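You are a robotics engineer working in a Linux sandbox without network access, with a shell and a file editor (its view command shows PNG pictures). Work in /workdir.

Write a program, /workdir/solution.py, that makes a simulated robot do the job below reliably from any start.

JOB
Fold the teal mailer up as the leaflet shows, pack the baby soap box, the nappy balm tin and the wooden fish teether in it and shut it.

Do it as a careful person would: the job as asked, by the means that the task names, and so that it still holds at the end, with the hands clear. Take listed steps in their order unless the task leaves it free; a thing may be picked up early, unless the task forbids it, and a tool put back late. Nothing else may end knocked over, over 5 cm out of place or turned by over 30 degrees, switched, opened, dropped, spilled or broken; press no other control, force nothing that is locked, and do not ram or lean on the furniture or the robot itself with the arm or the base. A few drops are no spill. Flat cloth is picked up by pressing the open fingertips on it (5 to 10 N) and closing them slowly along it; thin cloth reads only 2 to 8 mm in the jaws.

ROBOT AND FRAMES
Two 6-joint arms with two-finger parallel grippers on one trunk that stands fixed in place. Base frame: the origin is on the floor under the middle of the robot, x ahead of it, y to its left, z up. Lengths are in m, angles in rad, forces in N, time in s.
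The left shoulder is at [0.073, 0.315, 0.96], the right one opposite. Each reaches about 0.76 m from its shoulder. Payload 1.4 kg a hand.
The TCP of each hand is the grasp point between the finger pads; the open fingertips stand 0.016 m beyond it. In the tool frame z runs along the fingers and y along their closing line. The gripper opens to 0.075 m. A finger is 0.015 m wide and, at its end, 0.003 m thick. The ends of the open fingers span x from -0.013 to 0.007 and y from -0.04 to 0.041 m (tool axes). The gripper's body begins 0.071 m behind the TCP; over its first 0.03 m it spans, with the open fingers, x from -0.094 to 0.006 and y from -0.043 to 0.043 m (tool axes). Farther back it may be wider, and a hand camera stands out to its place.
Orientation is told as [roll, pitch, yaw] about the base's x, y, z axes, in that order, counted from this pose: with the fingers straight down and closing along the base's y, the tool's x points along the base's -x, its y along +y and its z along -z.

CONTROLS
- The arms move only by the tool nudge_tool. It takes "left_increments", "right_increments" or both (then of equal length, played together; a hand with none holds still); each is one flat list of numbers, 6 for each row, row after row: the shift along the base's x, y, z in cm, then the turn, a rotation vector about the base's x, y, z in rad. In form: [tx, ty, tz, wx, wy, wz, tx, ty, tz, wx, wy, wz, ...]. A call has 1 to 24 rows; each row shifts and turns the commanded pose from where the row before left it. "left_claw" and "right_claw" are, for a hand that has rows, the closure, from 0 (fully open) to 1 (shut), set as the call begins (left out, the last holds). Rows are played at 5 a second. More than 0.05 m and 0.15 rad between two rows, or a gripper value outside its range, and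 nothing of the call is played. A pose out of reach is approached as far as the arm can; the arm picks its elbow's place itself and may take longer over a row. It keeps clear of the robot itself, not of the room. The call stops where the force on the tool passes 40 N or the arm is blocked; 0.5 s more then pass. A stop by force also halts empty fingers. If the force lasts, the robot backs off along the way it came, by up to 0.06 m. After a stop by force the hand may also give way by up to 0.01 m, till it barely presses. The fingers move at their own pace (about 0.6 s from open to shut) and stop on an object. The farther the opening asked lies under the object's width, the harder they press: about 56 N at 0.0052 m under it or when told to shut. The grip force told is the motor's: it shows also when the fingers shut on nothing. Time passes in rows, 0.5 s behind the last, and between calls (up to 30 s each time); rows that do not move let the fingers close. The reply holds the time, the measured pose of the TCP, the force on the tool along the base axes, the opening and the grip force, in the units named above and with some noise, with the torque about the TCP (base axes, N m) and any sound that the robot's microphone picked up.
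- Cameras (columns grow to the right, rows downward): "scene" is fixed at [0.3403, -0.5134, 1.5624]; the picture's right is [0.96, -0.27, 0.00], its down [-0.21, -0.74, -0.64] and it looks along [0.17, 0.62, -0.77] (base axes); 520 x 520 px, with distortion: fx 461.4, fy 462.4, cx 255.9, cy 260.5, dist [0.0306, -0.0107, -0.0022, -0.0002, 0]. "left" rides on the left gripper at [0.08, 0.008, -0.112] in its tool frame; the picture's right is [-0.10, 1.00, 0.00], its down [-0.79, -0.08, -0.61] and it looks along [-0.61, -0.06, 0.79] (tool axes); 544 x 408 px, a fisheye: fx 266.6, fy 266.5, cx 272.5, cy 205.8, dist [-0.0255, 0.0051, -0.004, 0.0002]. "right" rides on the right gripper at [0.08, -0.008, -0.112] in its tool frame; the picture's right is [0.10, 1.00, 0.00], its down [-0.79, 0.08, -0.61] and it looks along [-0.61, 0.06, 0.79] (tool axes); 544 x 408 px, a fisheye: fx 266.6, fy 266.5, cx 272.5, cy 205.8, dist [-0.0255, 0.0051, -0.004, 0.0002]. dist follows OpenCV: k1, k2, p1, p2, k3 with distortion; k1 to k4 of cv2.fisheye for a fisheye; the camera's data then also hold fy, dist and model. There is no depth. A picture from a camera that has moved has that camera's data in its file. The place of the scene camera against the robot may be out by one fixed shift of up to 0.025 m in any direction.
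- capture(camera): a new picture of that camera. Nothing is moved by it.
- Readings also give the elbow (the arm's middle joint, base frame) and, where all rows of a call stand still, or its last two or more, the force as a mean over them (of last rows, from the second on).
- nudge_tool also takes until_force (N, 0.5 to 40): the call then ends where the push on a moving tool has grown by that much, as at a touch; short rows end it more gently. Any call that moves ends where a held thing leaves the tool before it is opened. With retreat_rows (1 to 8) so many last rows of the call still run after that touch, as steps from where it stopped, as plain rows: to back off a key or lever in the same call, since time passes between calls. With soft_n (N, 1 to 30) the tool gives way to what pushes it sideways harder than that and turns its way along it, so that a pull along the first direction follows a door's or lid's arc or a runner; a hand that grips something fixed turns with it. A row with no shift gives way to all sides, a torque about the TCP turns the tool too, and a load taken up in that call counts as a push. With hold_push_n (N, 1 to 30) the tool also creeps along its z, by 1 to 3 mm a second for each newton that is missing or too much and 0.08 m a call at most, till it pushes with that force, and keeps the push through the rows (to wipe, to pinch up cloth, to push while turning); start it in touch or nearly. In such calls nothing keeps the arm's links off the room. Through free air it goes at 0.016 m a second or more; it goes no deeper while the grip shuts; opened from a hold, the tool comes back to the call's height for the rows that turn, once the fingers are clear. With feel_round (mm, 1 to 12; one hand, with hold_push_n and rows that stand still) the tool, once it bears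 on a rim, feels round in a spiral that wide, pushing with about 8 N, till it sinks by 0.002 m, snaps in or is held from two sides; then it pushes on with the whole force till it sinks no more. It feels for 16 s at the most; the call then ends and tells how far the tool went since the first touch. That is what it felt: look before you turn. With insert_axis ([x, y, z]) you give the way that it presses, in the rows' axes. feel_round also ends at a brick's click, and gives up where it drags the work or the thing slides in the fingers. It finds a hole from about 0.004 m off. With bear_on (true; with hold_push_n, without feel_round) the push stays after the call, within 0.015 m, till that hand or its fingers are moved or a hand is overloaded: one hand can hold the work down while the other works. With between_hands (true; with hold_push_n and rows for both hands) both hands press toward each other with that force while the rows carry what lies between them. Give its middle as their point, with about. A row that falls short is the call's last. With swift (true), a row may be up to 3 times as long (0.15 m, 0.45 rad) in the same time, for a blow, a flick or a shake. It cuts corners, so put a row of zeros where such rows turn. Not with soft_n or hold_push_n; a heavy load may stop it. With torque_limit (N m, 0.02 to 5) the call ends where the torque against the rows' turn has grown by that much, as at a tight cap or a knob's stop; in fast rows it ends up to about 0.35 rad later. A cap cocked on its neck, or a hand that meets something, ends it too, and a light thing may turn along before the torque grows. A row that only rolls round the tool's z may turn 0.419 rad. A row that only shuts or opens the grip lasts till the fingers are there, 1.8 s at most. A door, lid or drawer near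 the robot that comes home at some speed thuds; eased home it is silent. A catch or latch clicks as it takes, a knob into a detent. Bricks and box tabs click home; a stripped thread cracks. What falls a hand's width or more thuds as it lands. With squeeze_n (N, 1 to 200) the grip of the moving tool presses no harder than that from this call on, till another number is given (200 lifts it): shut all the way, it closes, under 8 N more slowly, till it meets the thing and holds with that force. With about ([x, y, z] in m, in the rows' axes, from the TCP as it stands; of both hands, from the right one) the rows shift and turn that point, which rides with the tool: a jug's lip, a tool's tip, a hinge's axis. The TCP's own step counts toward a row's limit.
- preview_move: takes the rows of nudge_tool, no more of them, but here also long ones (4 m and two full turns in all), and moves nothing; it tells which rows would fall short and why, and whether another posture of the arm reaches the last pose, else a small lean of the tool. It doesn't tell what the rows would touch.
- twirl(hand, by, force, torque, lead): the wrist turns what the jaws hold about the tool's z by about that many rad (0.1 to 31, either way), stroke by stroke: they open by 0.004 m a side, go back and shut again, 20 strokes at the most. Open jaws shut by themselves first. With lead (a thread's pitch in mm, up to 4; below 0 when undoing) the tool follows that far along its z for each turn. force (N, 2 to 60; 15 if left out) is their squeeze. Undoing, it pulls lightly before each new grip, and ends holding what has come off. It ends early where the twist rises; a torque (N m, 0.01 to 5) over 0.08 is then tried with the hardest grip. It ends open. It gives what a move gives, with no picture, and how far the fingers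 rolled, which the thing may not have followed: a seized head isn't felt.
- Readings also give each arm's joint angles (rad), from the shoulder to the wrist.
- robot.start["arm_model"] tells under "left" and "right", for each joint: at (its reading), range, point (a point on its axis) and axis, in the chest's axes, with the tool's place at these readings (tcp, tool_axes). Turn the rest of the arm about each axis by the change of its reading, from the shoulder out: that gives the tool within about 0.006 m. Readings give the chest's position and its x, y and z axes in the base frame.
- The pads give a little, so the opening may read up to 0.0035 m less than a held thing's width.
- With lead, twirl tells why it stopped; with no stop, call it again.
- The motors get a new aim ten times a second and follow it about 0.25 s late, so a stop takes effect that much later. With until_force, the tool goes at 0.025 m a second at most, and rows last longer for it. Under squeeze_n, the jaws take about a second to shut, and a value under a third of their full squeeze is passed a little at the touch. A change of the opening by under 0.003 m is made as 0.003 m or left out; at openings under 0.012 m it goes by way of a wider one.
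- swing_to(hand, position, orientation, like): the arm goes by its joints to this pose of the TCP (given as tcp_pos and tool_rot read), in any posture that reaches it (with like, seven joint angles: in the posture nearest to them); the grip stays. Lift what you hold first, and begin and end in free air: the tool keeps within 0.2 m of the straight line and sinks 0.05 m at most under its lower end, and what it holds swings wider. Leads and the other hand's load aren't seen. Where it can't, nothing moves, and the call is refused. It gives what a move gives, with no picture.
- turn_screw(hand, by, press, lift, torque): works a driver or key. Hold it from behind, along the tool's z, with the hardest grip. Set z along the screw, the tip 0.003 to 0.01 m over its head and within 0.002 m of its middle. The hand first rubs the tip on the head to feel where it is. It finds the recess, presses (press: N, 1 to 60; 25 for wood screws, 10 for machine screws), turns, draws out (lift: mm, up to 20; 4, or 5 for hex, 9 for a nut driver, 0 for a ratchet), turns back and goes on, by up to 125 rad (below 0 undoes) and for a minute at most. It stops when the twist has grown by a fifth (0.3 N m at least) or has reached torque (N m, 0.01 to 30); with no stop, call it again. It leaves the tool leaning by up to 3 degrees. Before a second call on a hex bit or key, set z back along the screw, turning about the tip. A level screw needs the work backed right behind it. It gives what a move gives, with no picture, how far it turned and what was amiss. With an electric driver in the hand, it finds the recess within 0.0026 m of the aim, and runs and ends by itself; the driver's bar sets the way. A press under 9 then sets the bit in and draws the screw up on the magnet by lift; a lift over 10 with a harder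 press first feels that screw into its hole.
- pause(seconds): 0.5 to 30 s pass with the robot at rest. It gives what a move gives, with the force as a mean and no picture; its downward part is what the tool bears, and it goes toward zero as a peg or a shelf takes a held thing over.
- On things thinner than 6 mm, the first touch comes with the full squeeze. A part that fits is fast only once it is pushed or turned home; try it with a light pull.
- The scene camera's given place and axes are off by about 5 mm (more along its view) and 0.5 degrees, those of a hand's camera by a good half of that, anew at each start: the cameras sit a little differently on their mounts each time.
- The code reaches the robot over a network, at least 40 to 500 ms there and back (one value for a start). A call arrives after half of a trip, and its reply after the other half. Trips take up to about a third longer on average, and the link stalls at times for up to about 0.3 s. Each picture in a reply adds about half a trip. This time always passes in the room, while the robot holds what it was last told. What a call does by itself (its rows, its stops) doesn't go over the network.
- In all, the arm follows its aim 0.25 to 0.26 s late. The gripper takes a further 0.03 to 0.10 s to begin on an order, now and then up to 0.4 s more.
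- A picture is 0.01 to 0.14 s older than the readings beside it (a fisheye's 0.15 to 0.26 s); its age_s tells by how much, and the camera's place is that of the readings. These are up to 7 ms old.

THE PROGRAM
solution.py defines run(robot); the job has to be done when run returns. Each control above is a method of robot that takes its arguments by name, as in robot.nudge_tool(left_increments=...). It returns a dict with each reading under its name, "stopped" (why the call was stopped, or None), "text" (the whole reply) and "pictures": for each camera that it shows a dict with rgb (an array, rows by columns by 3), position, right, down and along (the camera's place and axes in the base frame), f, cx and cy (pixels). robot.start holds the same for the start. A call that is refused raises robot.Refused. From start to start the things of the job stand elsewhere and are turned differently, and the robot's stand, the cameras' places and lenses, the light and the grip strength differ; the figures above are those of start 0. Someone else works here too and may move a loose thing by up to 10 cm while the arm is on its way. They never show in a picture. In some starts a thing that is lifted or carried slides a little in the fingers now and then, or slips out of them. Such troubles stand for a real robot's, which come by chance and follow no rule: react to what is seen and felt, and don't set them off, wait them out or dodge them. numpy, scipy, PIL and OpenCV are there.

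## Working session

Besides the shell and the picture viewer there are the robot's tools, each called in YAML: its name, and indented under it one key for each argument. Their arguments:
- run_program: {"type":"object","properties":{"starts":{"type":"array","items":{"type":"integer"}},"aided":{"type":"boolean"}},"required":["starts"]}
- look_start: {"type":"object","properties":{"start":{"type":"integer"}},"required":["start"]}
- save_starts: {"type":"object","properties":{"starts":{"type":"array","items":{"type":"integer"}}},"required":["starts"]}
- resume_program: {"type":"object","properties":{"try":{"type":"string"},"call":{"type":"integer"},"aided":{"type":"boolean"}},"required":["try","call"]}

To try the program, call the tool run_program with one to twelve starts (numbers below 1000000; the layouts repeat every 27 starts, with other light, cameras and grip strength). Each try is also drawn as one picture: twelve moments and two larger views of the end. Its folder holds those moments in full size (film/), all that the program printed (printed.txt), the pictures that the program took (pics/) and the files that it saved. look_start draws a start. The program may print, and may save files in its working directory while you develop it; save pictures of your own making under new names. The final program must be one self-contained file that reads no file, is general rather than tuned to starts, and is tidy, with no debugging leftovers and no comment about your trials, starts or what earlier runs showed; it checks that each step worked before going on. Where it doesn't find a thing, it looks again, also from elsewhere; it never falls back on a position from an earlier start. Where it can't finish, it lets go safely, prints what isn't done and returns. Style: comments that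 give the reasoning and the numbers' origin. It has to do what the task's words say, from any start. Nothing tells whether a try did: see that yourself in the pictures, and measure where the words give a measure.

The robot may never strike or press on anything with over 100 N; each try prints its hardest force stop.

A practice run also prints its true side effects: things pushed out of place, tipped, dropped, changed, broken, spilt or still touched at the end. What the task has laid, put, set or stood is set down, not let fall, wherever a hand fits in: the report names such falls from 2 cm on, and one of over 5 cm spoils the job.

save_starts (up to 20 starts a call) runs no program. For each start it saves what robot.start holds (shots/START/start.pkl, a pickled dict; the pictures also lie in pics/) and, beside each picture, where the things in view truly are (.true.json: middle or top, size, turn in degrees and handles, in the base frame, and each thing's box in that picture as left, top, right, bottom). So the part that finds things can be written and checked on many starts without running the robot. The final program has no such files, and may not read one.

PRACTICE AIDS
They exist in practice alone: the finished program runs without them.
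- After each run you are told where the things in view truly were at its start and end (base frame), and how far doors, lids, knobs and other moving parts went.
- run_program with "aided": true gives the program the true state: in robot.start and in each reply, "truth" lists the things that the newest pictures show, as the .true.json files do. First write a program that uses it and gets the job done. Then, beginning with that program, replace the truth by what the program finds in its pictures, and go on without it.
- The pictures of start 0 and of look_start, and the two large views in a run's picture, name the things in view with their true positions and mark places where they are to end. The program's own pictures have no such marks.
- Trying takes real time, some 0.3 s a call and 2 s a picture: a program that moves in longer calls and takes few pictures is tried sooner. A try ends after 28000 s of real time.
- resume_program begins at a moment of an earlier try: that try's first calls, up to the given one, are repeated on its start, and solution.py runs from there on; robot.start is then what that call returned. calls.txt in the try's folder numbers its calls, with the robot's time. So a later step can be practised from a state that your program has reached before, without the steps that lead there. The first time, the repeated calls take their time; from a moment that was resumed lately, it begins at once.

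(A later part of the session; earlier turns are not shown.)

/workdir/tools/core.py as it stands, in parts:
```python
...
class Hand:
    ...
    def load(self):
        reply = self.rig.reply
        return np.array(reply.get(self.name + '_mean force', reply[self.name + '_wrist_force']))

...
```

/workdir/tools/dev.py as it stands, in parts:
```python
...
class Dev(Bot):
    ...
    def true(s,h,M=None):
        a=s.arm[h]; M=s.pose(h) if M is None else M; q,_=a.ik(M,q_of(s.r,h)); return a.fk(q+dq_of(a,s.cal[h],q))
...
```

```bash
cd /workdir; for r in 033 056 057 068 072 080 083; do echo "=== $r"; cat runs/${r}_start9/solution.py | tail -n +3; echo '--'; head -c 1800 runs/${r}_start9/printed.txt; done
```

```text
=== 033
@guarded
def run(j,L,R):
    F=frame(92.3,172,0); A=att(-90,17,45)
    R.travel(polar(F,30,70,A)); P=R.touch(polar(F,0,57,A),2); F[2,3]=P[2,3]
    R.move((polar(F,0,44,A),(0,0,-1)),step=4); j.say('under',R,'wR')
    R.move(*[polar(F,a,r,A) for a,r in ((15,41),(30,39),(50,37),(75,36),(98,36))],step=5); j.say('top',R,'wR')
    R.move(*[polar(F,a,r,A) for a,r in ((70,36),(40,38),(35,70))],step=8); j.snap('right','wing'); j.say('wing',R,'wR')
    L.move(shift(L.goal,0,0,30)); H=at((-62,-28,4),att(212,35)); L.travel(shift(H,0,0,30)); L.touch(H,22); j.snap('scene','hold'); j.sync(); j.snap('left','hold')
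    w=j.ang['wR']
    def G(B,lid,w,back,d=22): return panel('wR',dict(B=B,lid=lid,wR=w))@at((92.3+d,168,0),att(-90,back,90))
    R.travel(G(0,0,w,17,65),op=20); j.snap('right','fork'); R.move(G(0,0,w,17),step=6); j.say('fork',R,'wR'); R.grip(7); j.snap('right','forked')
    for k in ((15,0,w,14),(30,0,42,7),(50,0,38,-7),(70,0,32,-20),(90,0,25,-30)):
        R.move(G(*k),step=8); j.say('up%d'%k[0],R,'B lid wR')
    j.snap('right','up'); j.snap('scene','up'); R.grip(0); print(j.r['right_opening'],j.r['right_finger_force'])
    for k in ((110,-15,10,-30),(135,-40,0,-30),(150,-55,-5,-30),(160,-65,-10,-30)):
        R.move(G(*k),step=6); j.say('over%d'%k[0],R,'B lid wR')
    j.snap('right','over'); j.snap('scene','over'); j.snap('left','over')
    R.move(G(135,-50,-5,-30),G(110,-38,0,-30),step=8); R.grip(30); j.say('open',R,'B lid wR'); R.move(G(100,-35,0,-20,75)); j.snap('scene','end'); j.snap('right','end'); j.say('end',R,'B lid wR wL tuck'); R.grip(0)
--
state 46.4_0.5335_-0.0046_0.7566_0.5483_-0.1391_0.8230.pkl 0.0004 46.4
  touch [149.1 172.4  -1.1] [149.7 172.8  -1.6] [1. 4. 0.]
#9 under [140 170  -2] F [ 3 -4  3] wR=8 box [2 2] 0
#10 top [ 92 170  30] F [ 3 -2  0] wR=96 box [2 2] 0
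#12 wing [150 171  38] F [ 0  4 -2] wR=48 box [2 2] 0
  touch [-60.1 -27.9   6.3] [-62.  -28.8   5.2] [ 3.  2. 14.]
#23 fork [107 167  20] F [ 1 -3  2] wR=48 box [0 0] 0
#26 up15 [109 158  45] F [ 0  4 -3] B=3 lid=1 wR=63 box [0 0] 0
#27 up30 [107 144  70] F [-1  3 -1] B=0 lid=0 wR=48 box [0 0] 0
#28 up50 [109 116  96] F [0 1 0] B=0 lid=? wR=48 box [0 0] 0
#29 up70 [110  83 113] F [ 0  3 -1] B=0 lid=? wR=48 box [0 0] 0
#30 up90 [112  43 116] F [0 4 0] B=0 lid=? wR=? box [0 0] 0
0.0 41.8
#34 over110 [114  26 112] F [-1 -2  1] B=0 lid=? wR=? box [0 0] 0
#35 over135 [114   9  99] F [ 1 -2  1] B=0 lid=? wR=? box [0 0] 0
#36 over150 [114   1  87] F [1 0 1] B=? lid=? wR=? box [0 0] 0
#37 over160 [114  -2  77] F [-1 -2  1] B=? lid=? wR=? box [0 0] 0
#42 open [114  51 110] F [-1 -4  0] B=0 lid=? wR=? box [0 0] 0
#45 end [167  66 109] F [-1 -4  1] B=0 lid=? wR=? wL=? tuck=? box [0 0] 0
calls 46 {'wR': 48}
=== 056
@guarded
def run(j,L,R):
    w=j.ang['wR']; K='B lid wR eBR'
    L.move(shift(L.goal,0,0,25)); H=at((-20,-38,4),att(180,15,45)); L.travel(shift(H,0,0,25)); L.touch(H,22); j.snap('scene'); j.sync()
    R.move(WG(0,0,w,17)); R.grip(0); f=np.zeros(3); du=0
    for k in ((18,-3,44,17),(38,-12,40,14),(58,-24,34,5),(80,-35,26,-8),(100,-42,16,-18),(120,-47,6,-24),(140,-52,-4,-28),(155,-58,-12,-28),(168,-66,-16,-28),(176,-72,-16,-28),(176,-72,-16,-28)):
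        f=R.follow(shift(WG(*k),du,0,0),f,top=24); f[0]=0; du+=.25*R.force()[0]*(abs(R.force()[0])>3); j.snap('scene','up'); j.say('up%d'%k[0],R,K); print('   e',np.round(R.e),'f',np.round(f),round(du))
    j.snap('right','over'); j.snap('left','over')
    R.move((shift(WG(150,-58,-10,-26),du,0,0),f/3),shift(WG(120,-44,5,-22),du,0,0),WG(100,-36,25,-14),WG(90,-33,45,-5),step=10)
    R.grip(25); R.back(45); j.snap('scene'); j.snap('right'); j.say('free',R,K)
--
state 76.8_0.3336_0.0696_0.7599_0.5418_-0.1164_0.7828.pkl 0.0004 76.8
  touch [-16.9 -29.1   7.3] [-16.4 -30.3   5.8] [ 1. -1. 21.]
#15 up18 [110 164  43] F [-2  5 -5] B=13 lid=2 wR=45 eBR=0 box [0 0] 0
   e [-3. -1.  6.] f [ 0. -1.  1.] 0
#17 up38 [111 152  69] F [-5  5 -8] B=25 lid=-3 wR=42 eBR=0 box [0 0] 0
   e [-3. -5.  6.] f [ 0. -2.  3.] -1
#19 up58 [112 134  86] F [-2  4 -8] B=37 lid=-6 wR=37 eBR=0 box [0 0] 0
   e [-4. -8.  5.] f [ 0. -4.  5.] -1
#21 up80 [114 110 100] F [ 0  5 -6] B=53 lid=-7 wR=29 eBR=0 box [0 0] 0
   e [ -5. -14.   3.] f [ 0. -6.  5.] -1
#23 up100 [118  83 106] F [ 6  8 -4] B=75 lid=-11 wR=19 eBR=0 box [0 0] 0
   e [ -7. -16.  -0.] f [ 0. -9.  5.] 0
#25 up120 [117  54 110] F [12  8  4] B=95 lid=-16 wR=8 eBR=0 box [-2  0] 0
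   e [ -4. -16.  -9.] f [  0. -12.   2.] 3
#27 up140 [117  13  93] F [9 9 0] B=134 lid=-44 wR=-3 eBR=0 box [-4 -1] 0
   e [-0. -1. -4.] f [  0. -12.   0.] 5
#29 up155 [115   0  87] F [ 6  6 12] B=143 lid=-44 wR=-10 eBR=-18 box [-4 -1] 0
   e [  3.   0. -11.] f [  0. -12.  -3.] 7
#31 up168 [115  -6  80] F [10  8 21] B=153 lid=-50 wR=-13 eBR=-48 box [-4 -1] 0
   e [  5.  -1. -16.] f [  0. -11.  -8.] 9
#33 up176 [116 -12  70] F [ 6  7 23] B=161 lid=-55 wR=-14 eBR=-79 box [-4 -1] 0
   e [  7.   2. -14.] f [  0. -11. -13.] 11
#35 up176 [115 -14  68] F [-2  5 20] B=162 lid=-56 wR=-14 eBR=-79 box [-4 -1] 0
   e [  9.   4. -12.] f [  0. -10. -16.] 11
#42 free [138  49 135] F [-1  3 -1] B=88 lid=-23 wR=13 eBR=-42 box [-4 -1] -1
calls 42 {'F': 1, 'B': 88, 'lid': -23, 'eBR': -42, 'wR': 13, 'eBL': -42}
=== 057
@guarded
def run(j,L,R):
    front(j,L,R); j.sync(); ears(j,L,80); upright(j,L); j.sync(); chain(j,L,R)
    L.grip(36); j.snap('scene'); j.snap('left','open'); j.say('open',L,'F B oL tL iL')
--
state 119.4_0.3219_0.0259_0.7528_0.4079_-0.1436_0.8941.pkl 0.0004 119.4
#2 free [192 -28 190] F [0 1 0] B=88 lid=-23 wR=13 F=1 box [0 0] 0
#6 tipped [  0 188  70] F [-3 -5  0] B=78 lid=-29 wR=13 F=? box [ 1 26] 0
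[([0.396, 0.007, 0.792], 38)]
0.0024
#12 pinch [ 45 -36 122] F [ 1 -1  1] B=78 lid=-29 wR=13 F=1 box [ 1 31] 0
#16 F [ 41 -50  54] F [ 1 -3  3] B=78 lid=-29 wR=13 F=79 box [-4  5] 1
  touch [ 39.6 -50.4  38.7] [ 40.2 -52.   37.9] [0. 0. 3.]
r 37.288317730571535
#24 over [ 44 -31  33] F [ 0 -5  7] B=79 lid=-28 wR=13 F=116 box [-1  8] 0
#27 held [ 44 -49  39] F [-3  3  5] B=79 lid=-28 wR=13 F=88 eBR=-19 eBL=? box [1 5] 1
#31 front [-66 -40  23] F [-1  2  1] F=88 B=79 eFL=164 eBL=-20 box [ 0 -1] 0
#35 at [-114   91   20] F [-1  6 -2] F=88 B=79 eFL=86 eBL=-20 box [ 1 -1] 0
#37 back [-66  44  24] F [-2 -2  0] F=88 B=73 eFL=86 eBL=162 box [ 1 -1] 0
#39 off [-117   28   30] F [ 0 -2  2] F=88 B=73 eFL=86 eBL=84 box [ 1 -1] 0
#42 push [-87  59  44] F [-2  6  0] F=89 B=93 lid=-28 box [ 5 -2] -1
#44 ease [-86  63  45] F [-1 -4 -1] F=90 B=86 lid=-27 box [ 5 -2] -1
#46 ease [-86  73  43] F [-1 -4 -1] F=91 B=79 lid=-27 box [ 5 -1] -2
#48 up [-139   77   56] F [ 1 -4  1] F=89 B=80 lid=? box [ 5 -1] -1
#52 tilted [ 40 -52  75] F [-1  0 -1] F=71 B=80 eFL=86 eBL=84 oL=0 tL=0 iL=0 box [-4  0] 1
#55 flat [ 46 -57  40] F [ 1  1 12] F=90 B=80 eFL=86 eBL=84 oL=8 tL=6 iL=5 box [ 6 -4] 0
#59 90 [-126  -10   96] F [-3 -2  1] F=90 B=80 eFL=89 eBL=89 oL=86 tL=7 iL=6 box [0 0] 0
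#61 t50 [-94 -11  86] F [-4 -3  2] F=90 B=80 eFL=90 eBL=90 oL=90 tL=37 iL=14 box [0 0] 0
#64 t90 [-83 -11  64] F [-3 -3  3] F=90 B=80 eFL=90 eBL=91 oL=90 tL=58 iL=33 box [0 0] 0
#66 i30 [-84 -10  45] F [-2 -4  2] F=90 B=81 eFL=90 eBL=91 oL=90 tL=63 iL=55 box [0 0] 0
#69 down [-81  -8  25] F [1 4 0] F=90 B=81 eFL=90=== 068
@guarded
def run(j,L,R):
    j.snap('scene'); j.sync()
    finish(j,R); park(R); L.grip(24); L.back(50); j.snap('scene'); j.sync()
    pack(j,L,'baby soap box',-42,-90); park(L); j.snap('scene'); j.sync()
    pack(j,R,'wooden fish teether',42,-90)
    S=at((0,3,9),att(-90,-25)); R.move(shift(S,0,0,80),op=0,step=20); R.move(S,step=15); R.grip(64); R.grip(50); R.move(shift(S,0,0,90),step=20); j.snap('right','spread'); park(R); j.snap('scene'); j.sync()
    pack(j,L,'nappy balm tin',0,-90); park(L); j.snap('scene'); j.say('end',None,'F B lid wL wR tuck')
--
state 307.9_0.3438_0.0350_0.7930_0.4002_-0.0994_0.8020.pkl 0.0003 308.1
#4 27 [91 -2 26] F [-1  3  1] F=89 B=? eFR=90 eBR=90 oR=90 tR=99 iR=58 box [0 0] 0
  ! ['stopped in row 1 (right hand): the held thing left the tool; the commanded pose is now the measured one']
  ! ['heard: click, click', 'stopped in row 1 (right hand): the held thing left the tool; the commanded pose is now the measured one']
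#9 10 [98  1 25] F [ 0 -4 27] F=89 B=? eFR=90 eBR=90 oR=90 tR=84 iR=96 box [1 0] 0
0.0091
#12 open [107 -21   8] F [ 0 -1  1] F=89 B=89 eFR=90 eBR=? oR=90 tR=85 iR=95 box [ 3 -2] -1
#15 up [106 -12  76] F [ 0 -1 -1] F=89 B=? eFR=90 eBR=? oR=90 tR=85 iR=95 box [ 2 -2] 0
  touch [105.5 -11.5  59.8] [105.5 -11.4  57.8] [-1. -0. 27.]
#19 12 [105 -11  58] F [-1  0 27] F=89 B=? eFR=90 eBR=? oR=90 tR=92 iR=89 box [ 2 -2] 0
#21 22 [105 -10  57] F [-1  2 38] F=89 B=? eFR=90 eBR=? oR=90 tR=94 iR=87 box [ 2 -2] 0
#23 off [114 -24  76] F [ 0  0 -1] F=89 B=? eFR=90 eBR=? oR=90 tR=93 iR=87 box [ 2 -2] 0
baby soap box [-469.   60.    5.] -25
  unreachable left [-402.   41.  118.] [-0.37  1.06  0.77  1.54  1.29  0.26] 0.014
  unreachable left [-419.   45.  117.] [-0.41  1.21  0.46  1.54  1.3   0.33] 0.068
  unreachable left [-436.   50.  116.] [-0.44  1.33  0.27  1.54  1.31  0.41] 0.05
  unreachable left [-452.   55.  116.] [-0.48  1.23  0.43  1.51  1.32  0.48] 0.13
  unreachable left [-469.   60.  115.] [-0.51  1.23  0.43  1.46  1.33  0.56] 0.128
  unreachable left [-469.   60.  101.] [-0.51  1.26  0.43  1.46  1.33  0.56] 0.121
  unreachable left [-469.   60.   88.] [-0.51  1.29  0.43  1.47  1.33  0.56] 0.115
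  unreachable left [-469.   60.   74.] [-0.51  1.32  0.43  1.47  1.33  0.56] 0.107
  unreachable left [-469.   60.   60.] [-0.51  1.35  0.43  1.47  1.33  0.56] 0.1
  unreachable left [=== 072
@guarded
def run(j,L,R):
    j.snap('scene'); j.sync()
    pack(j,R,'wooden fish teether',42)
    S=at((0,3,9),att(-90,28)); R.move(shift(S,0,-20,80),op=0,step=20); R.move(S,step=15); R.grip(64); R.grip(50); R.move(shift(S,0,-20,90),step=20); j.snap('right','spread'); park(R); j.snap('scene'); j.sync()
    pack(j,L,'nappy balm tin',0); park(L); j.snap('scene'); j.say('end',None,'F B lid wL wR tuck')
--
state 376.2_0.3491_0.2135_0.9250_0.2873_-0.4110_0.8347.pkl 0.0007 376.8
wooden fish teether [ 397. -115.    5.] 243 0.2170407020560292
wooden fish teether [ 397. -115.    5.] 243 0.2170407020560292
0.0378
#22 down [42  3 12] F [1 0 1]  box [0 0] 0
(array([42.2744,  5.4065, 12.    ]), np.float64(268.54436132685396))
nappy balm tin [-285.   83.    5.] 180 0.4458143285162184
nappy balm tin [-285.   83.    5.] 180 0.4458143285162184
0.0479
#49 down [ 0  3 12] F [ 1 -1  2]  box [0 0] 0
(array([-0.3904, -1.0038, 12.    ]), np.float64(80.54862277960346))
#55 end F=89 B=? lid=-28 wL=1 wR=6 tuck=0 box [0 0] 0
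calls 55 {'F': 89, 'B': 89, 'lid': -28, 'eFR': 90, 'eBR': 90, 'oR': 90, 'tR': 93, 'iR': 87, 'wR': 6, 'eFL': 90, 'eBL': 90, 'oL': 90, 'tL': 86, 'iL': 93, 'wL': 1}
=== 080
@guarded
def run(j,L,R):
    j.snap('scene'); j.sync(); K='lid wL wR tuck'
    def see(tag,h=R): j.snap('scene'); j.say(tag,h,K)
    wallhold(j,R); toppinch(j,L); R.move(shift(R.goal,20,0,30)); see('free'); j.sync()
    wing(j,R,False); unwing(j,R); letgo(j,L); L.travel(at((-200,-20,190),att(180,50,0)))
    toppinch(j,R); j.sync(); wing(j,L,False); unwing(j,L); j.sync(); wallhold(j,L)
    for lid,t in ((-10,30),(-30,70),(-42,105),(-52,132)): R.move(TP(lid,t,25,12,30)); see('crank')
    R.move(TP(-30,100,25,12,30),TP(0,70,25,12,30)); see('back'); letgo(j,R); see('free')
--
state 458.6_0.3460_0.2126_0.9269_0.3424_-0.2468_0.9275.pkl 0.0024 459.4
  touch [ 97.2 -20.2  60.2] [ 97.8 -19.2  59.9] [ 1.  2. 12.]
#13 fork [-26 123 165] F [-1 -1  0] lid=-28 wL=1 wR=6 tuck=0 box [0 0] 0
0.0032
#16 pinch [-24 106 167] F [0 3 5] lid=-29 wL=1 wR=6 tuck=36 box [0 1] 0
#19 up [-24  52 181] F [-1  4  4] lid=-2 wL=1 wR=-12 tuck=11 box [0 1] 0
#21 free [120 -19  89] F [-1  0 -2] lid=-2 wL=1 wR=2 tuck=11 box [0 0] 0
#24 behind [126  94 122] F [0 2 0] lid=-2 wL=1 wR=2 tuck=10 box [0 0] 0
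#26 w100 [ 91  35 112] F [ 2  3 -1] lid=-1 wL=1 wR=96 tuck=10 box [1 0] 0
#28 w145 [ 64  45 116] F [ 1 -4 -1] lid=-1 wL=1 wR=136 tuck=10 box [1 0] 0
#30 op16 [ 64  47 116] F [-1  4  1] lid=1 wL=1 wR=162 tuck=7 box [ 1 -1] 1
#33 free [169  13 154] F [1 2 0] lid=1 wL=1 wR=85 tuck=6 box [ 1 -1] 1
#40 fork [ 26  73 176] F [1 0 1] lid=-9 wL=1 wR=85 tuck=14 box [0 0] 0
0.0021
#43 pinch [ 26  71 174] F [ 1 -2  0] lid=-11 wL=1 wR=85 tuck=19 box [0 3] 0
#46 up [ 24  44 176] F [-1  5  0] lid=-6 wL=1 wR=85 tuck=13 box [ -1 -16] 0
#49 behind [-126   94  122] F [-1  1  0] lid=-6 wL=1 wR=85 tuck=13 box [ 0 -1] 0
#51 w100 [-91  36 113] F [-3  1  1] lid=-8 wL=97 wR=85 tuck=13 box [ 1 -9] 1
#53 w145 [-65  45 115] F [-2 -3  0] lid=-8 wL=135 wR=85 tuck=14 box [ 1 -9] 1
#55 op16 [-64  51 117] F [2 5 2] lid=-5 wL=171 wR=85 tuck=11 box [ 2 -8] 1
#58 free [-170   14  153] F [ 1 -1 -2] lid=-7 wL=89 wR=85 tuck=12 box [ 1 -9] 1
  touch [-97.5 -21.8  62.4] [-98.1 -20.6  62.5] [-2.  1. 15.]
#67 crank [ 25  70 175] F [0 2 5] lid=-11 wL=89 wR=85 tuck=29 box [1 0] 0
#69 crank [ 27 100 159] F [0 0 3] lid=-27 wL=89 wR=85 tuck=68 box [1 0] 0
#71 crank [ 26 116 144] F [ 2 -2  4] lid=-38 wL=89 wR=85 tuck=103 box [0 0] 0
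#73 crank [ 24 126 132] F [ 3 -5  4] lid=-44 wL=89 wR=85 tuck=128 box [0 2] 1
#75 back [ 25 === 083
@guarded
def run(j,L,R):
    j.snap('scene'); j.sync(); K='lid wL wR tuck'
    def see(tag,h=R): j.snap('scene'); j.say(tag,h,K)
    lid,t=j.ang['lid'],j.ang['tuck']
    R.travel(shift(R.goal,0,0,25),op=0); R.fly(shift(LQ(lid-9),0,0,35)); R.move(LQ(lid-9)); see('on')
    P=(5,20,35,50,65,80)
    lead(j,R,[LQ(l) for l in P],[LF(l)[:3,:3] for l in P],np.array([0,0,2.]),'c',K,top=8); j.snap('right')
    R.move(LQ(60),LQ(40),LQ(20),shift(LQ(20),0,0,40)); see('off'); j.sync(); lid=j.ang['lid']
    R.move(shift(AP(lid,75,side=-3),0,5,45),op=75); R.move(AP(lid,75,side=-3,s=84)); see('on')
    P=(40,50); f=lead(j,R,[AP(l,75,s=84) for l in P],[LF(l)[:3,:3] for l in P],np.array([0,0,1.5]),'c',K,top=8); f=LF(50)[:3,:3]@f
    for l,t,a,b in ((50,75,42,22),(50,90,38,24),(51,105,35,26),(53,120,33,28),(58,120,33,28),(63,119,32,28),(67,118,30,28)):
        M,op=CL(l,t,a,b); R.move((M,f),op=op,step=6); see('%d %d op%d'%(l,t,op)); print(np.round(M[:3,3]))
    j.snap('right'); j.snap('left')
--
state 561.8_0.3443_0.0879_0.8184_0.3470_-0.0820_0.9436.pkl 0.0004 562.0
#5 on [ 26  88 142] F [-1  5  1] lid=-10 wL=89 wR=85 tuck=67 box [0 0] 0
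#8 c e=[-2.  2.  0.] f=[-0.6  0.5  1.1] [ 27  50 151] F [-1  5  2] lid=1 wL=89 wR=85 tuck=67 box [ 1 -3] -2
#10 c e=[ 0. -1.  1.] f=[-0.5  1.   1. ] [ 25  28 146] F [-1  5  1] lid=14 wL=89 wR=85 tuck=67 box [ 1 -3] -2
#12 c e=[ 1. -2. -0.] f=[-0.3  1.2  1.1] [ 24   8 137] F [-1  5  1] lid=29 wL=89 wR=85 tuck=67 box [ 1 -4] -2
#14 c e=[ 2. -2. -1.] f=[0.  1.1 1.6] [ 23 -10 123] F [-2  5  2] lid=44 wL=89 wR=88 tuck=67 box [ 2 -4] -2
#16 c e=[ 3.  1. -0.] f=[0.5 1.  1.5] [ 22 -27 103] F [-2  4  2] lid=61 wL=89 wR=88 tuck=67 box [ 1 -4] -2
#18 c e=[3. 1. 0.] f=[1.1 0.9 1.1] [ 22 -36  80] F [-2  4  2] lid=78 wL=89 wR=89 tuck=67 box [ 1 -4] -2
#21 off [ 26  25 185] F [ 1 -2 -2] lid=42 wL=89 wR=87 tuck=67 box [ 2 -4] -2
#24 on [ 25 -37 124] F [0 0 1] lid=42 wL=89 wR=87 tuck=67 box [0 0] 0
#27 c e=[-0.  3.  0.] f=[-0.  -0.4  0. ] [ 25 -36 126] F [ 2 -2  0] lid=42 wL=89 wR=87 tuck=67 box [0 0] 0
#29 c e=[ 0. -1.  1.] f=[ 0.1  0.1 -0.2] [ 25 -43 116] F [-1  3  0] lid=47 wL=89 wR=88 tuck=67 box [0 0] 0
#31 50 75 op54 [ 26 -37 109] F [-2  1  0] lid=50 wL=89 wR=88 tuck=73 box [0 0] 0
[ 25. -33. 111.]
#33 50 90 op47 [ 27 -34 105] F [-1  1  1] lid=53 wL=89 wR=88 tuck=82 box [0 0] 0
[ 25. -28. 107.]
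#35 51 105 op40 [ 27 -32  98] F [-1  0  1] lid=58 wL=89 wR=88 tuck=92 box [0 0] 0
[ 25. -23. 104.]
#37 53 120 op34 [ 27 -29  95] F [-2 -1  1] lid=62 wL=89 wR=88 tuck=100 box [0 3] 1
[ 25. -19. 100.]
#39 58 120 op34 [ 25 -26  94] F [ 1 -2  6] lid=63 wL=? wR=88 tuck=103 box [-1  4] 2
[ 25. -22.  93.]
#41 63 119 op34 [ 25 -29  86] F [ 0 -2  4] lid=67 wL=? wR=88 tuck=103 box [-1  4] 2
[ 25. -25.  87.]
#43 67 118 op33 [ 25 -30  82] F [ 1 -2  4] lid=70 w
```

```bash
cd /workdir; ls runs | tail -70 | tr '\n' ' '; ls v | tr '\n' ' '
```

```text
026_start9 027_start9 028_start9 029_start9 030_start9 031_start9 032_start9 033_start9 034_start9 035_start9 036_start9 037_start9 038_start9 039_start9 040_start9 041_start9 042_start9 043_start9 044_start9 045_start9 046_start9 047_start9 048_start9 049_start9 050_start9 051_start9 052_start9 053_start9 054_start9 055_start9 056_start9 057_start9 058_start9 059_start9 060_start9 061_start9 062_start9 063_start9 064_start9 065_start9 066_start9 067_start9 068_start9 069_start9 070_start9 071_start9 072_start9 073_start9 074_start9 075_start9 076_start9 077_start9 078_start9 079_start9 080_start9 081_start9 082_start9 083_start9 084_start9 085_start0 085_start13 085_start19 085_start3 086_start21 086_start26 087_start26 088_start21 089_start1 089_start24 089_start26 a.png blank.npy c1.pkl c3.pkl c4.pkl c7.pkl cal9.pkl close_ok.py s0.png scenes0.png scenes1.png scenes2.png st2 states t.py t2.py 
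```

```bash
cd /workdir; for r in 028 029 030 031 032; do echo "=== $r"; cat runs/${r}_start9/solution.py | tail -n +3 | cut -c1-260; echo '--'; head -c 700 runs/${r}_start9/printed.txt; done 2>/dev/null | tail -42; echo; echo ==084; cat runs/084_start9/printed.txt
```

```text
    j.say('held',L,'wR B lid'); R.grip(0)
--
NO STATE
  swing [-1.3  0.1 -0.3]
  swing [ 0.4 -0.9  1.3]
  touch [ 12.2 166.4   3.5] [ 12.6 167.3   4.5] [-0. -1. 21.]
  touch [150.4 170.4  -2.9] [149.7 174.1  -0.6] [-1.  3.  4.]
#20 edge [144 168  -3] F [ 5 -5  5]  box [2 2] 0
#21 loaded [143 169  -3] F [10 -3  2]  box [2 2] 0
#22 lifted [112 164  29] F [ 1 -3  0] wR=8 box [2 2] 0
#25 wing [140 171  59] F [-1 -2 -2] wR=8 B=0 lid=0 box [2 2] 0
  touch [-61.2 -26.9   6.6] [-62.7 -28.5   5.6] [-0.  0. 21.]
#33 held [-63 -27   6] F [ 0  0 21] wR=8 B=0 lid=0 box [0 0] 0
calls 34 {'wR': 8}
=== 032
@guarded
def run(j,L,R):
    F=frame(92.3,172,0); A=att(-90,17,45)
    R.travel(polar(F,30,70,A)); P=R.touch(polar(F,0,57,A),2); F[2,3]=P[2,3]
    R.move((polar(F,0,44,A),(0,0,-1)),step=4); j.say('under',R,'wR')
    R.move(*[polar(F,a,r,A) for a,r in ((15,41),(30,39),(50,37),(75,36),(98,36))],step=5); j.say('top',R,'wR')
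    R.move(*[polar(F,a,r,A) for a,r in ((70,36),(40,38),(35,70))],step=8); j.snap('right','wing'); j.say('wing',R,'wR')
    L.move(shift(L.goal,0,0,30)); H=at((-62,-28,4),att(212,35)); L.travel(shift(H,0,0,30)); L.touch(H,22); j.snap('scene','hold'); j.sync(); j.snap('left','hold')
    w=j.ang['wR']
    def G(B,lid,w,back,d=22): return panel('wR',dict(B=B,lid=lid,wR=w))@at((92.3+d,168,0),att(-90,back,90))
    R.travel(G(0,0,w,17,65),op=20); j.snap('right','fork'); R.move(G(0,0,w,17),step=6); j.say('fork',R,'wR'); R.grip(7); j.snap('right','forked')
    for k in ((15,0,w,14),(30,0,42,7),(50,0,38,-7),(70,0,32,-20),(90,0,25,-30)):
        R.move(G(*k),step=8); j.say('up%d'%k[0],R,'B lid wR')
    j.snap('right','up'); j.snap('scene','up'); R.grip(0); print(j.r['right_opening'],j.r['right_finger_force'])
    for k in ((110,-15,10,-30),(135,-40,0,-30),(150,-55,-5,-30),(160,-65,-10,-30)):
        R.move(G(*k),step=6); j.say('over%d'%k[0],R,'B lid wR')
    j.snap('right','over'); j.snap('scene','over'); j.snap('left','over')
    R.move(G(135,-50,-5,-30),G(110,-38,0,-30),step=8); R.grip(30); j.say('open',R,'B lid wR'); R.move(G(100,-35,0,-20,75)); j.snap('scene','end'); j.snap('right','end'); j.say('end',R,'B lid wR wL tuck'); R.grip(0)
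--
NO STATE
  touch [150.4 172.6  -2.5] [151.  174.6  -1.5] [1. 5. 0.]
#9 under [138 172  -3] F [1 1 1] wR=8 box [0 0] 0
#10 top [ 93 170  29] F [ 3 -3  0] wR=91 box [0 0] 0
#12 wing [150 172  36] F [-1  1 -1] wR=45 box [0 0] 0
  ! ['stopped in row 3 (left hand): the force on the tool passed its limit at 47 N (the readings are from after the stop); the commanded pose is now the measured one']
ABORT at [('solution.py', 10)]
calls 18 {'wR': 44}

==084
state 586.9_0.3440_0.0876_0.8183_0.4035_-0.0430_0.9451.pkl 0.0009 587.1
62.59889769444313
#4 on [ 26 -28 123] F [1 1 1] lid=42 wL=89 wR=87 tuck=67 box [0 0] 0
#9 42 75 op58 e=[-1.  2.  1.] f=[-0.1  1.5  0.8] [ 26 -24 119] F [ 0 -1  0] lid=43 wL=89 wR=88 tuck=71 box [1 0] 0
#12 42 90 op51 e=[-1.  2.  0.] f=[-0.2  1.8  0.6] [ 26 -20 116] F [-1  1  1] lid=45 wL=89 wR=88 tuck=85 box [1 0] 0
#17 43 108 op42 e=[-2.  1. -0.] f=[-1.4  3.3 -0.4] [ 27 -15 111] F [0 0 2] lid=48 wL=89 wR=88 tuck=102 box [0 1] 1
#20 45 125 op34 e=[ 1. -0. -1.] f=[-1.4  3.5 -0.9] [ 24 -11 108] F [-1  0  1] lid=52 wL=89 wR=88 tuck=108 box [-3  9] 5
#24 52 125 op34 e=[ 1. -1. -3.] f=[-1.5  3.8 -2.9] [ 24 -15 102] F [ 1 -1  4] lid=56 wL=89 wR=88 tuck=108 box [-3  9] 5
#28 59 123 op34 e=[ 1.  0. -2.] f=[-1.2  3.4 -3.5] [ 24 -21  92] F [ 2 -2  2] lid=61 wL=89 wR=88 tuck=106 box [-3  9] 5
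#31 66 118 op35 e=[ 1. -1. -2.] f=[-1.1  3.2 -3.7] [ 24 -25  84] F [ 0 -1  4] lid=68 wL=89 wR=88 tuck=102 box [-3  9] 5
#35 open [ 25 -34  87] F [ 2 -2  3] lid=68 wL=89 wR=88 tuck=102 box [-3  9] 5
#37 open [ 24 -42  89] F [ 1 -1  2] lid=68 wL=89 wR=88 tuck=102 box [-3  9] 5
#39 down [ 24 -48  79] F [1 2 2] lid=74 wL=89 wR=88 tuck=101 box [-3  9] 5
#41 down [ 23 -51  67] F [0 3 2] lid=84 wL=89 wR=89 tuck=95 box [-3  9] 5
#43 press [ 28 -58  60] F [-1  2  3] lid=90 wL=89 wR=89 tuck=90 box [-3  9] 5
#45 off [ 27 -59 121] F [ 0 -1 -2] lid=90 wL=89 wR=89 tuck=90 box [-3  9] 5
#48 end [ 27 -58 122] F [ 0  0 -1] lid=90 wL=89 wR=89 tuck=90 box [-3  9] 5
calls 49 {'F': 89, 'B': 91, 'lid': 90, 'tuck': 90, 'eFR': 90, 'eBR': 90, 'oR': 90, 'tR': 92, 'iR': 87, 'wR': 89, 'eFL': 90, 'eBL': 90, 'oL': 90, 'tL': 86, 'iL': 93, 'wL': 89}
```

View /workdir/start0/pics/000_scene.png

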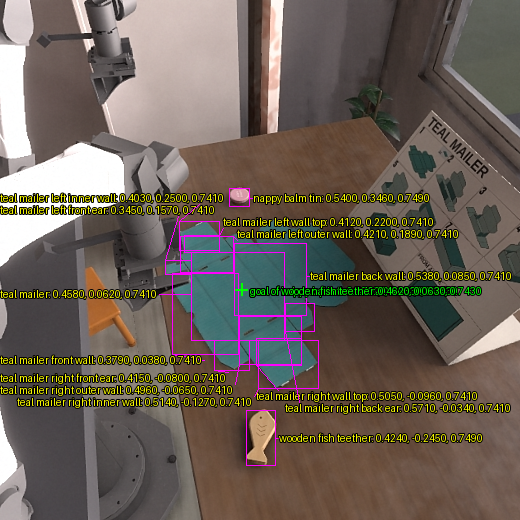

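```bash
cd /workdir; cat runs/031_start9/solution.py | tail -n +3; grep -l -i leaflet runs/0[01]*/solution.py | head; ls runs/001*/ runs/001*/pics | head -30; ls pics | head
```

```text
@guarded
def run(j,L,R):
    j.snap('scene'); j.sync(); R.swing(at((230,-20,150),att(-70,15,10))); L.swing(at((0,60,60),att(230,25)))
    H=at((10,165,4),att(200,40)); L.travel(shift(H,0,0,30)); L.touch(H,20)
    scoop(j,R,frame(92.3,172,0),48.7,42,att(-90,17,12),keys='wR'); j.snap('right','wing'); j.say('wing',R,'wR B lid')
    L.move(shift(H,0,0,30)); H=at((-62,-28,4),att(212,35)); L.travel(shift(H,0,0,30)); L.touch(H,22); j.snap('scene','hold'); j.sync(); j.snap('left','hold')
    j.say('held',L,'wR B lid'); R.grip(0)ls: cannot access 'runs/001*/': No such file or directory
ls: cannot access 'runs/001*/pics': No such file or directory
```

```bash
cd /workdir; python3 - <<'E'
import json,glob
t=json.load(open(glob.glob('shots/9/*scene*.true.json')[0] if glob.glob('shots/9/*scene*.true.json') else glob.glob('shots/9/**/*scene*.true.json',recursive=True)[0]))
L=t if isinstance(t,list) else t.get('things',t)
for x in L[:4]: print(x)
print([x['name'] for x in L])
E
```

```text
{'name': 'teal mailer', 'centre': [0.333, 0.003, 0.741], 'size': [0.206, 0.108, 0.003], 'yaw': -91.0, 'tilt': 0, 'foot_top_z': [0.74, 0.743], 'box': [207, 235, 292, 293]}
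{'name': 'baby soap box', 'centre': [0.469, 0.451, 0.749], 'size': [0.075, 0.048, 0.019], 'yaw': 64.0, 'tilt': 0, 'foot_top_z': [0.74, 0.759], 'box': [64, 166, 101, 199]}
{'name': 'teal mailer inside', 'top': [0.337, 0.003, 0.743], 'size': [0.162, 0.081], 'yaw': -91.0}
{'name': 'nappy balm tin', 'centre': [0.491, 0.267, 0.749], 'size': [0.05, 0.05, 0.019], 'yaw': -99.0, 'tilt': 0, 'foot_top_z': [0.74, 0.759]}
['teal mailer', 'baby soap box', 'teal mailer inside', 'nappy balm tin', 'wooden fish teether', 'teal mailer right outer wall', 'teal mailer right wall top', 'teal mailer right front ear', 'teal mailer right back ear', 'teal mailer right inner wall', 'teal mailer front wall', 'teal mailer back wall', 'teal mailer left wall top', 'teal mailer left outer wall', 'teal mailer left front ear', 'teal mailer left inner wall']
```

```bash
cd /workdir; ls runs | head -30 | tr '\n' ' '; python3 - <<'E'
import cv2,glob
fs=sorted(glob.glob('shots/*/pics/*scene*.png'))+sorted(glob.glob('shots/*/*scene*.png')); print(len(fs),fs[:3])
E
ls runs/002*/ runs/002*/pics 2>/dev/null| head -40
```

```text
003_start0 004_start9 005_start9 006_start9 007_start9 008_start9 009_start9 010_start9 011_start9 012_start9 013_start9 014_start9 015_start9 016_start9 017_start9 018_start9 019_start9 020_start9 021_start9 022_start9 023_start9 024_start9 025_start9 026_start9 027_start9 028_start9 029_start9 030_start9 031_start9 032_start9 27 ['shots/0/pics/000_scene.png', 'shots/1/pics/000_scene.png', 'shots/10/pics/000_scene.png']
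```

```bash
cd /workdir; ls runs/003_start0 runs/003_start0/pics | head -40; cat runs/003_start0/solution.py | tail -30 | cut -c1-200
```

```text
runs/003_start0:
calls.txt
film
film.png
pics
printed.txt
solution.py

runs/003_start0/pics:
000_left.json
000_left.png
000_right.json
000_right.png
000_scene.json
000_scene.png
007_right.json
007_right.png
031_scene.json
031_scene.png
032_right.json
032_right.png
import numpy as np, time, pickle
def show(tag,r,t0):
    print(tag, 'wall %.2f'%(time.time()-t0), 't',r['time_s'], r['right_tcp_pos'], r['right_tool_rot'], r['right_wrist_force'], r['right_opening'], r['stopped'], list(r.get('pictures',{}).keys()))
def run(robot):
    print([k for k in robot.start.keys()], dir(robot))
    t0=time.time()
    r=robot.nudge_tool(right_increments=[0,0,0,0,0,0]*2); show('still',r,t0); print(r['text']); print(list(r.keys()))
    for i in range(2):
        t0=time.time(); r=robot.nudge_tool(right_increments=[0,0,0,0,0,0]*2); show('still',r,t0)
    t0=time.time(); r=robot.nudge_tool(right_increments=[2,0,0,0,0,0]*5); show('x+10',r,t0)
    t0=time.time(); r=robot.pause(seconds=0.5); show('pause',r,t0)
    t0=time.time(); r=robot.capture(camera='right'); print(time.time()-t0, list(r.keys())); print(r['text'])
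    for i in range(6):
        t0=time.time(); r=robot.nudge_tool(right_increments=[0.2,0,0,0,0,0]); show('x+.2',r,t0)
    for i in range(6):
        t0=time.time(); r=robot.nudge_tool(right_increments=[-0.2,0,0,0,0,0]); show('x-.2',r,t0)
    t0=time.time(); r=robot.nudge_tool(right_increments=[1,0.7,-2,0,0,0]*8,right_claw=1); show('down',r,t0)
    t0=time.time(); r=robot.nudge_tool(right_increments=[0,0,-0.5,0,0,0]*20,until_force=6); show('touch',r,t0); print(r['text'])
    for i in range(6):
        t0=time.time(); r=robot.nudge_tool(right_increments=[0,0,-0.3,0,0,0]); show('z-.3',r,t0)
    r=robot.capture(camera='scene'); print(r['text'])
    r=robot.capture(camera='right')
    print(r.get('truth'))
    t0=time.time(); r=robot.preview_move(right_increments=[0,0,10,0,0,0, 40,0,0,0,0,0]); print(time.time()-t0,r)
    t0=time.time(); r=robot.nudge_tool(right_increments=[0,0,2,0,0,0]*8); show('up',r,t0)
```

```bash
cd /workdir; python3 - <<'E'
import cv2,numpy as np
ims=[]
for s in (0,9,3):
    im=cv2.imread('shots/%d/pics/000_scene.png'%s); ims.append(cv2.resize(im[120:380,340:520],None,fx=2.6,fy=2.6,interpolation=cv2.INTER_CUBIC))
cv2.imwrite('v/a.png',np.hstack(ims))
E
ls runs/003_start0/pics
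```

```text
000_left.json
000_left.png
000_right.json
000_right.png
000_scene.json
000_scene.png
007_right.json
007_right.png
031_scene.json
031_scene.png
032_right.json
032_right.png
```

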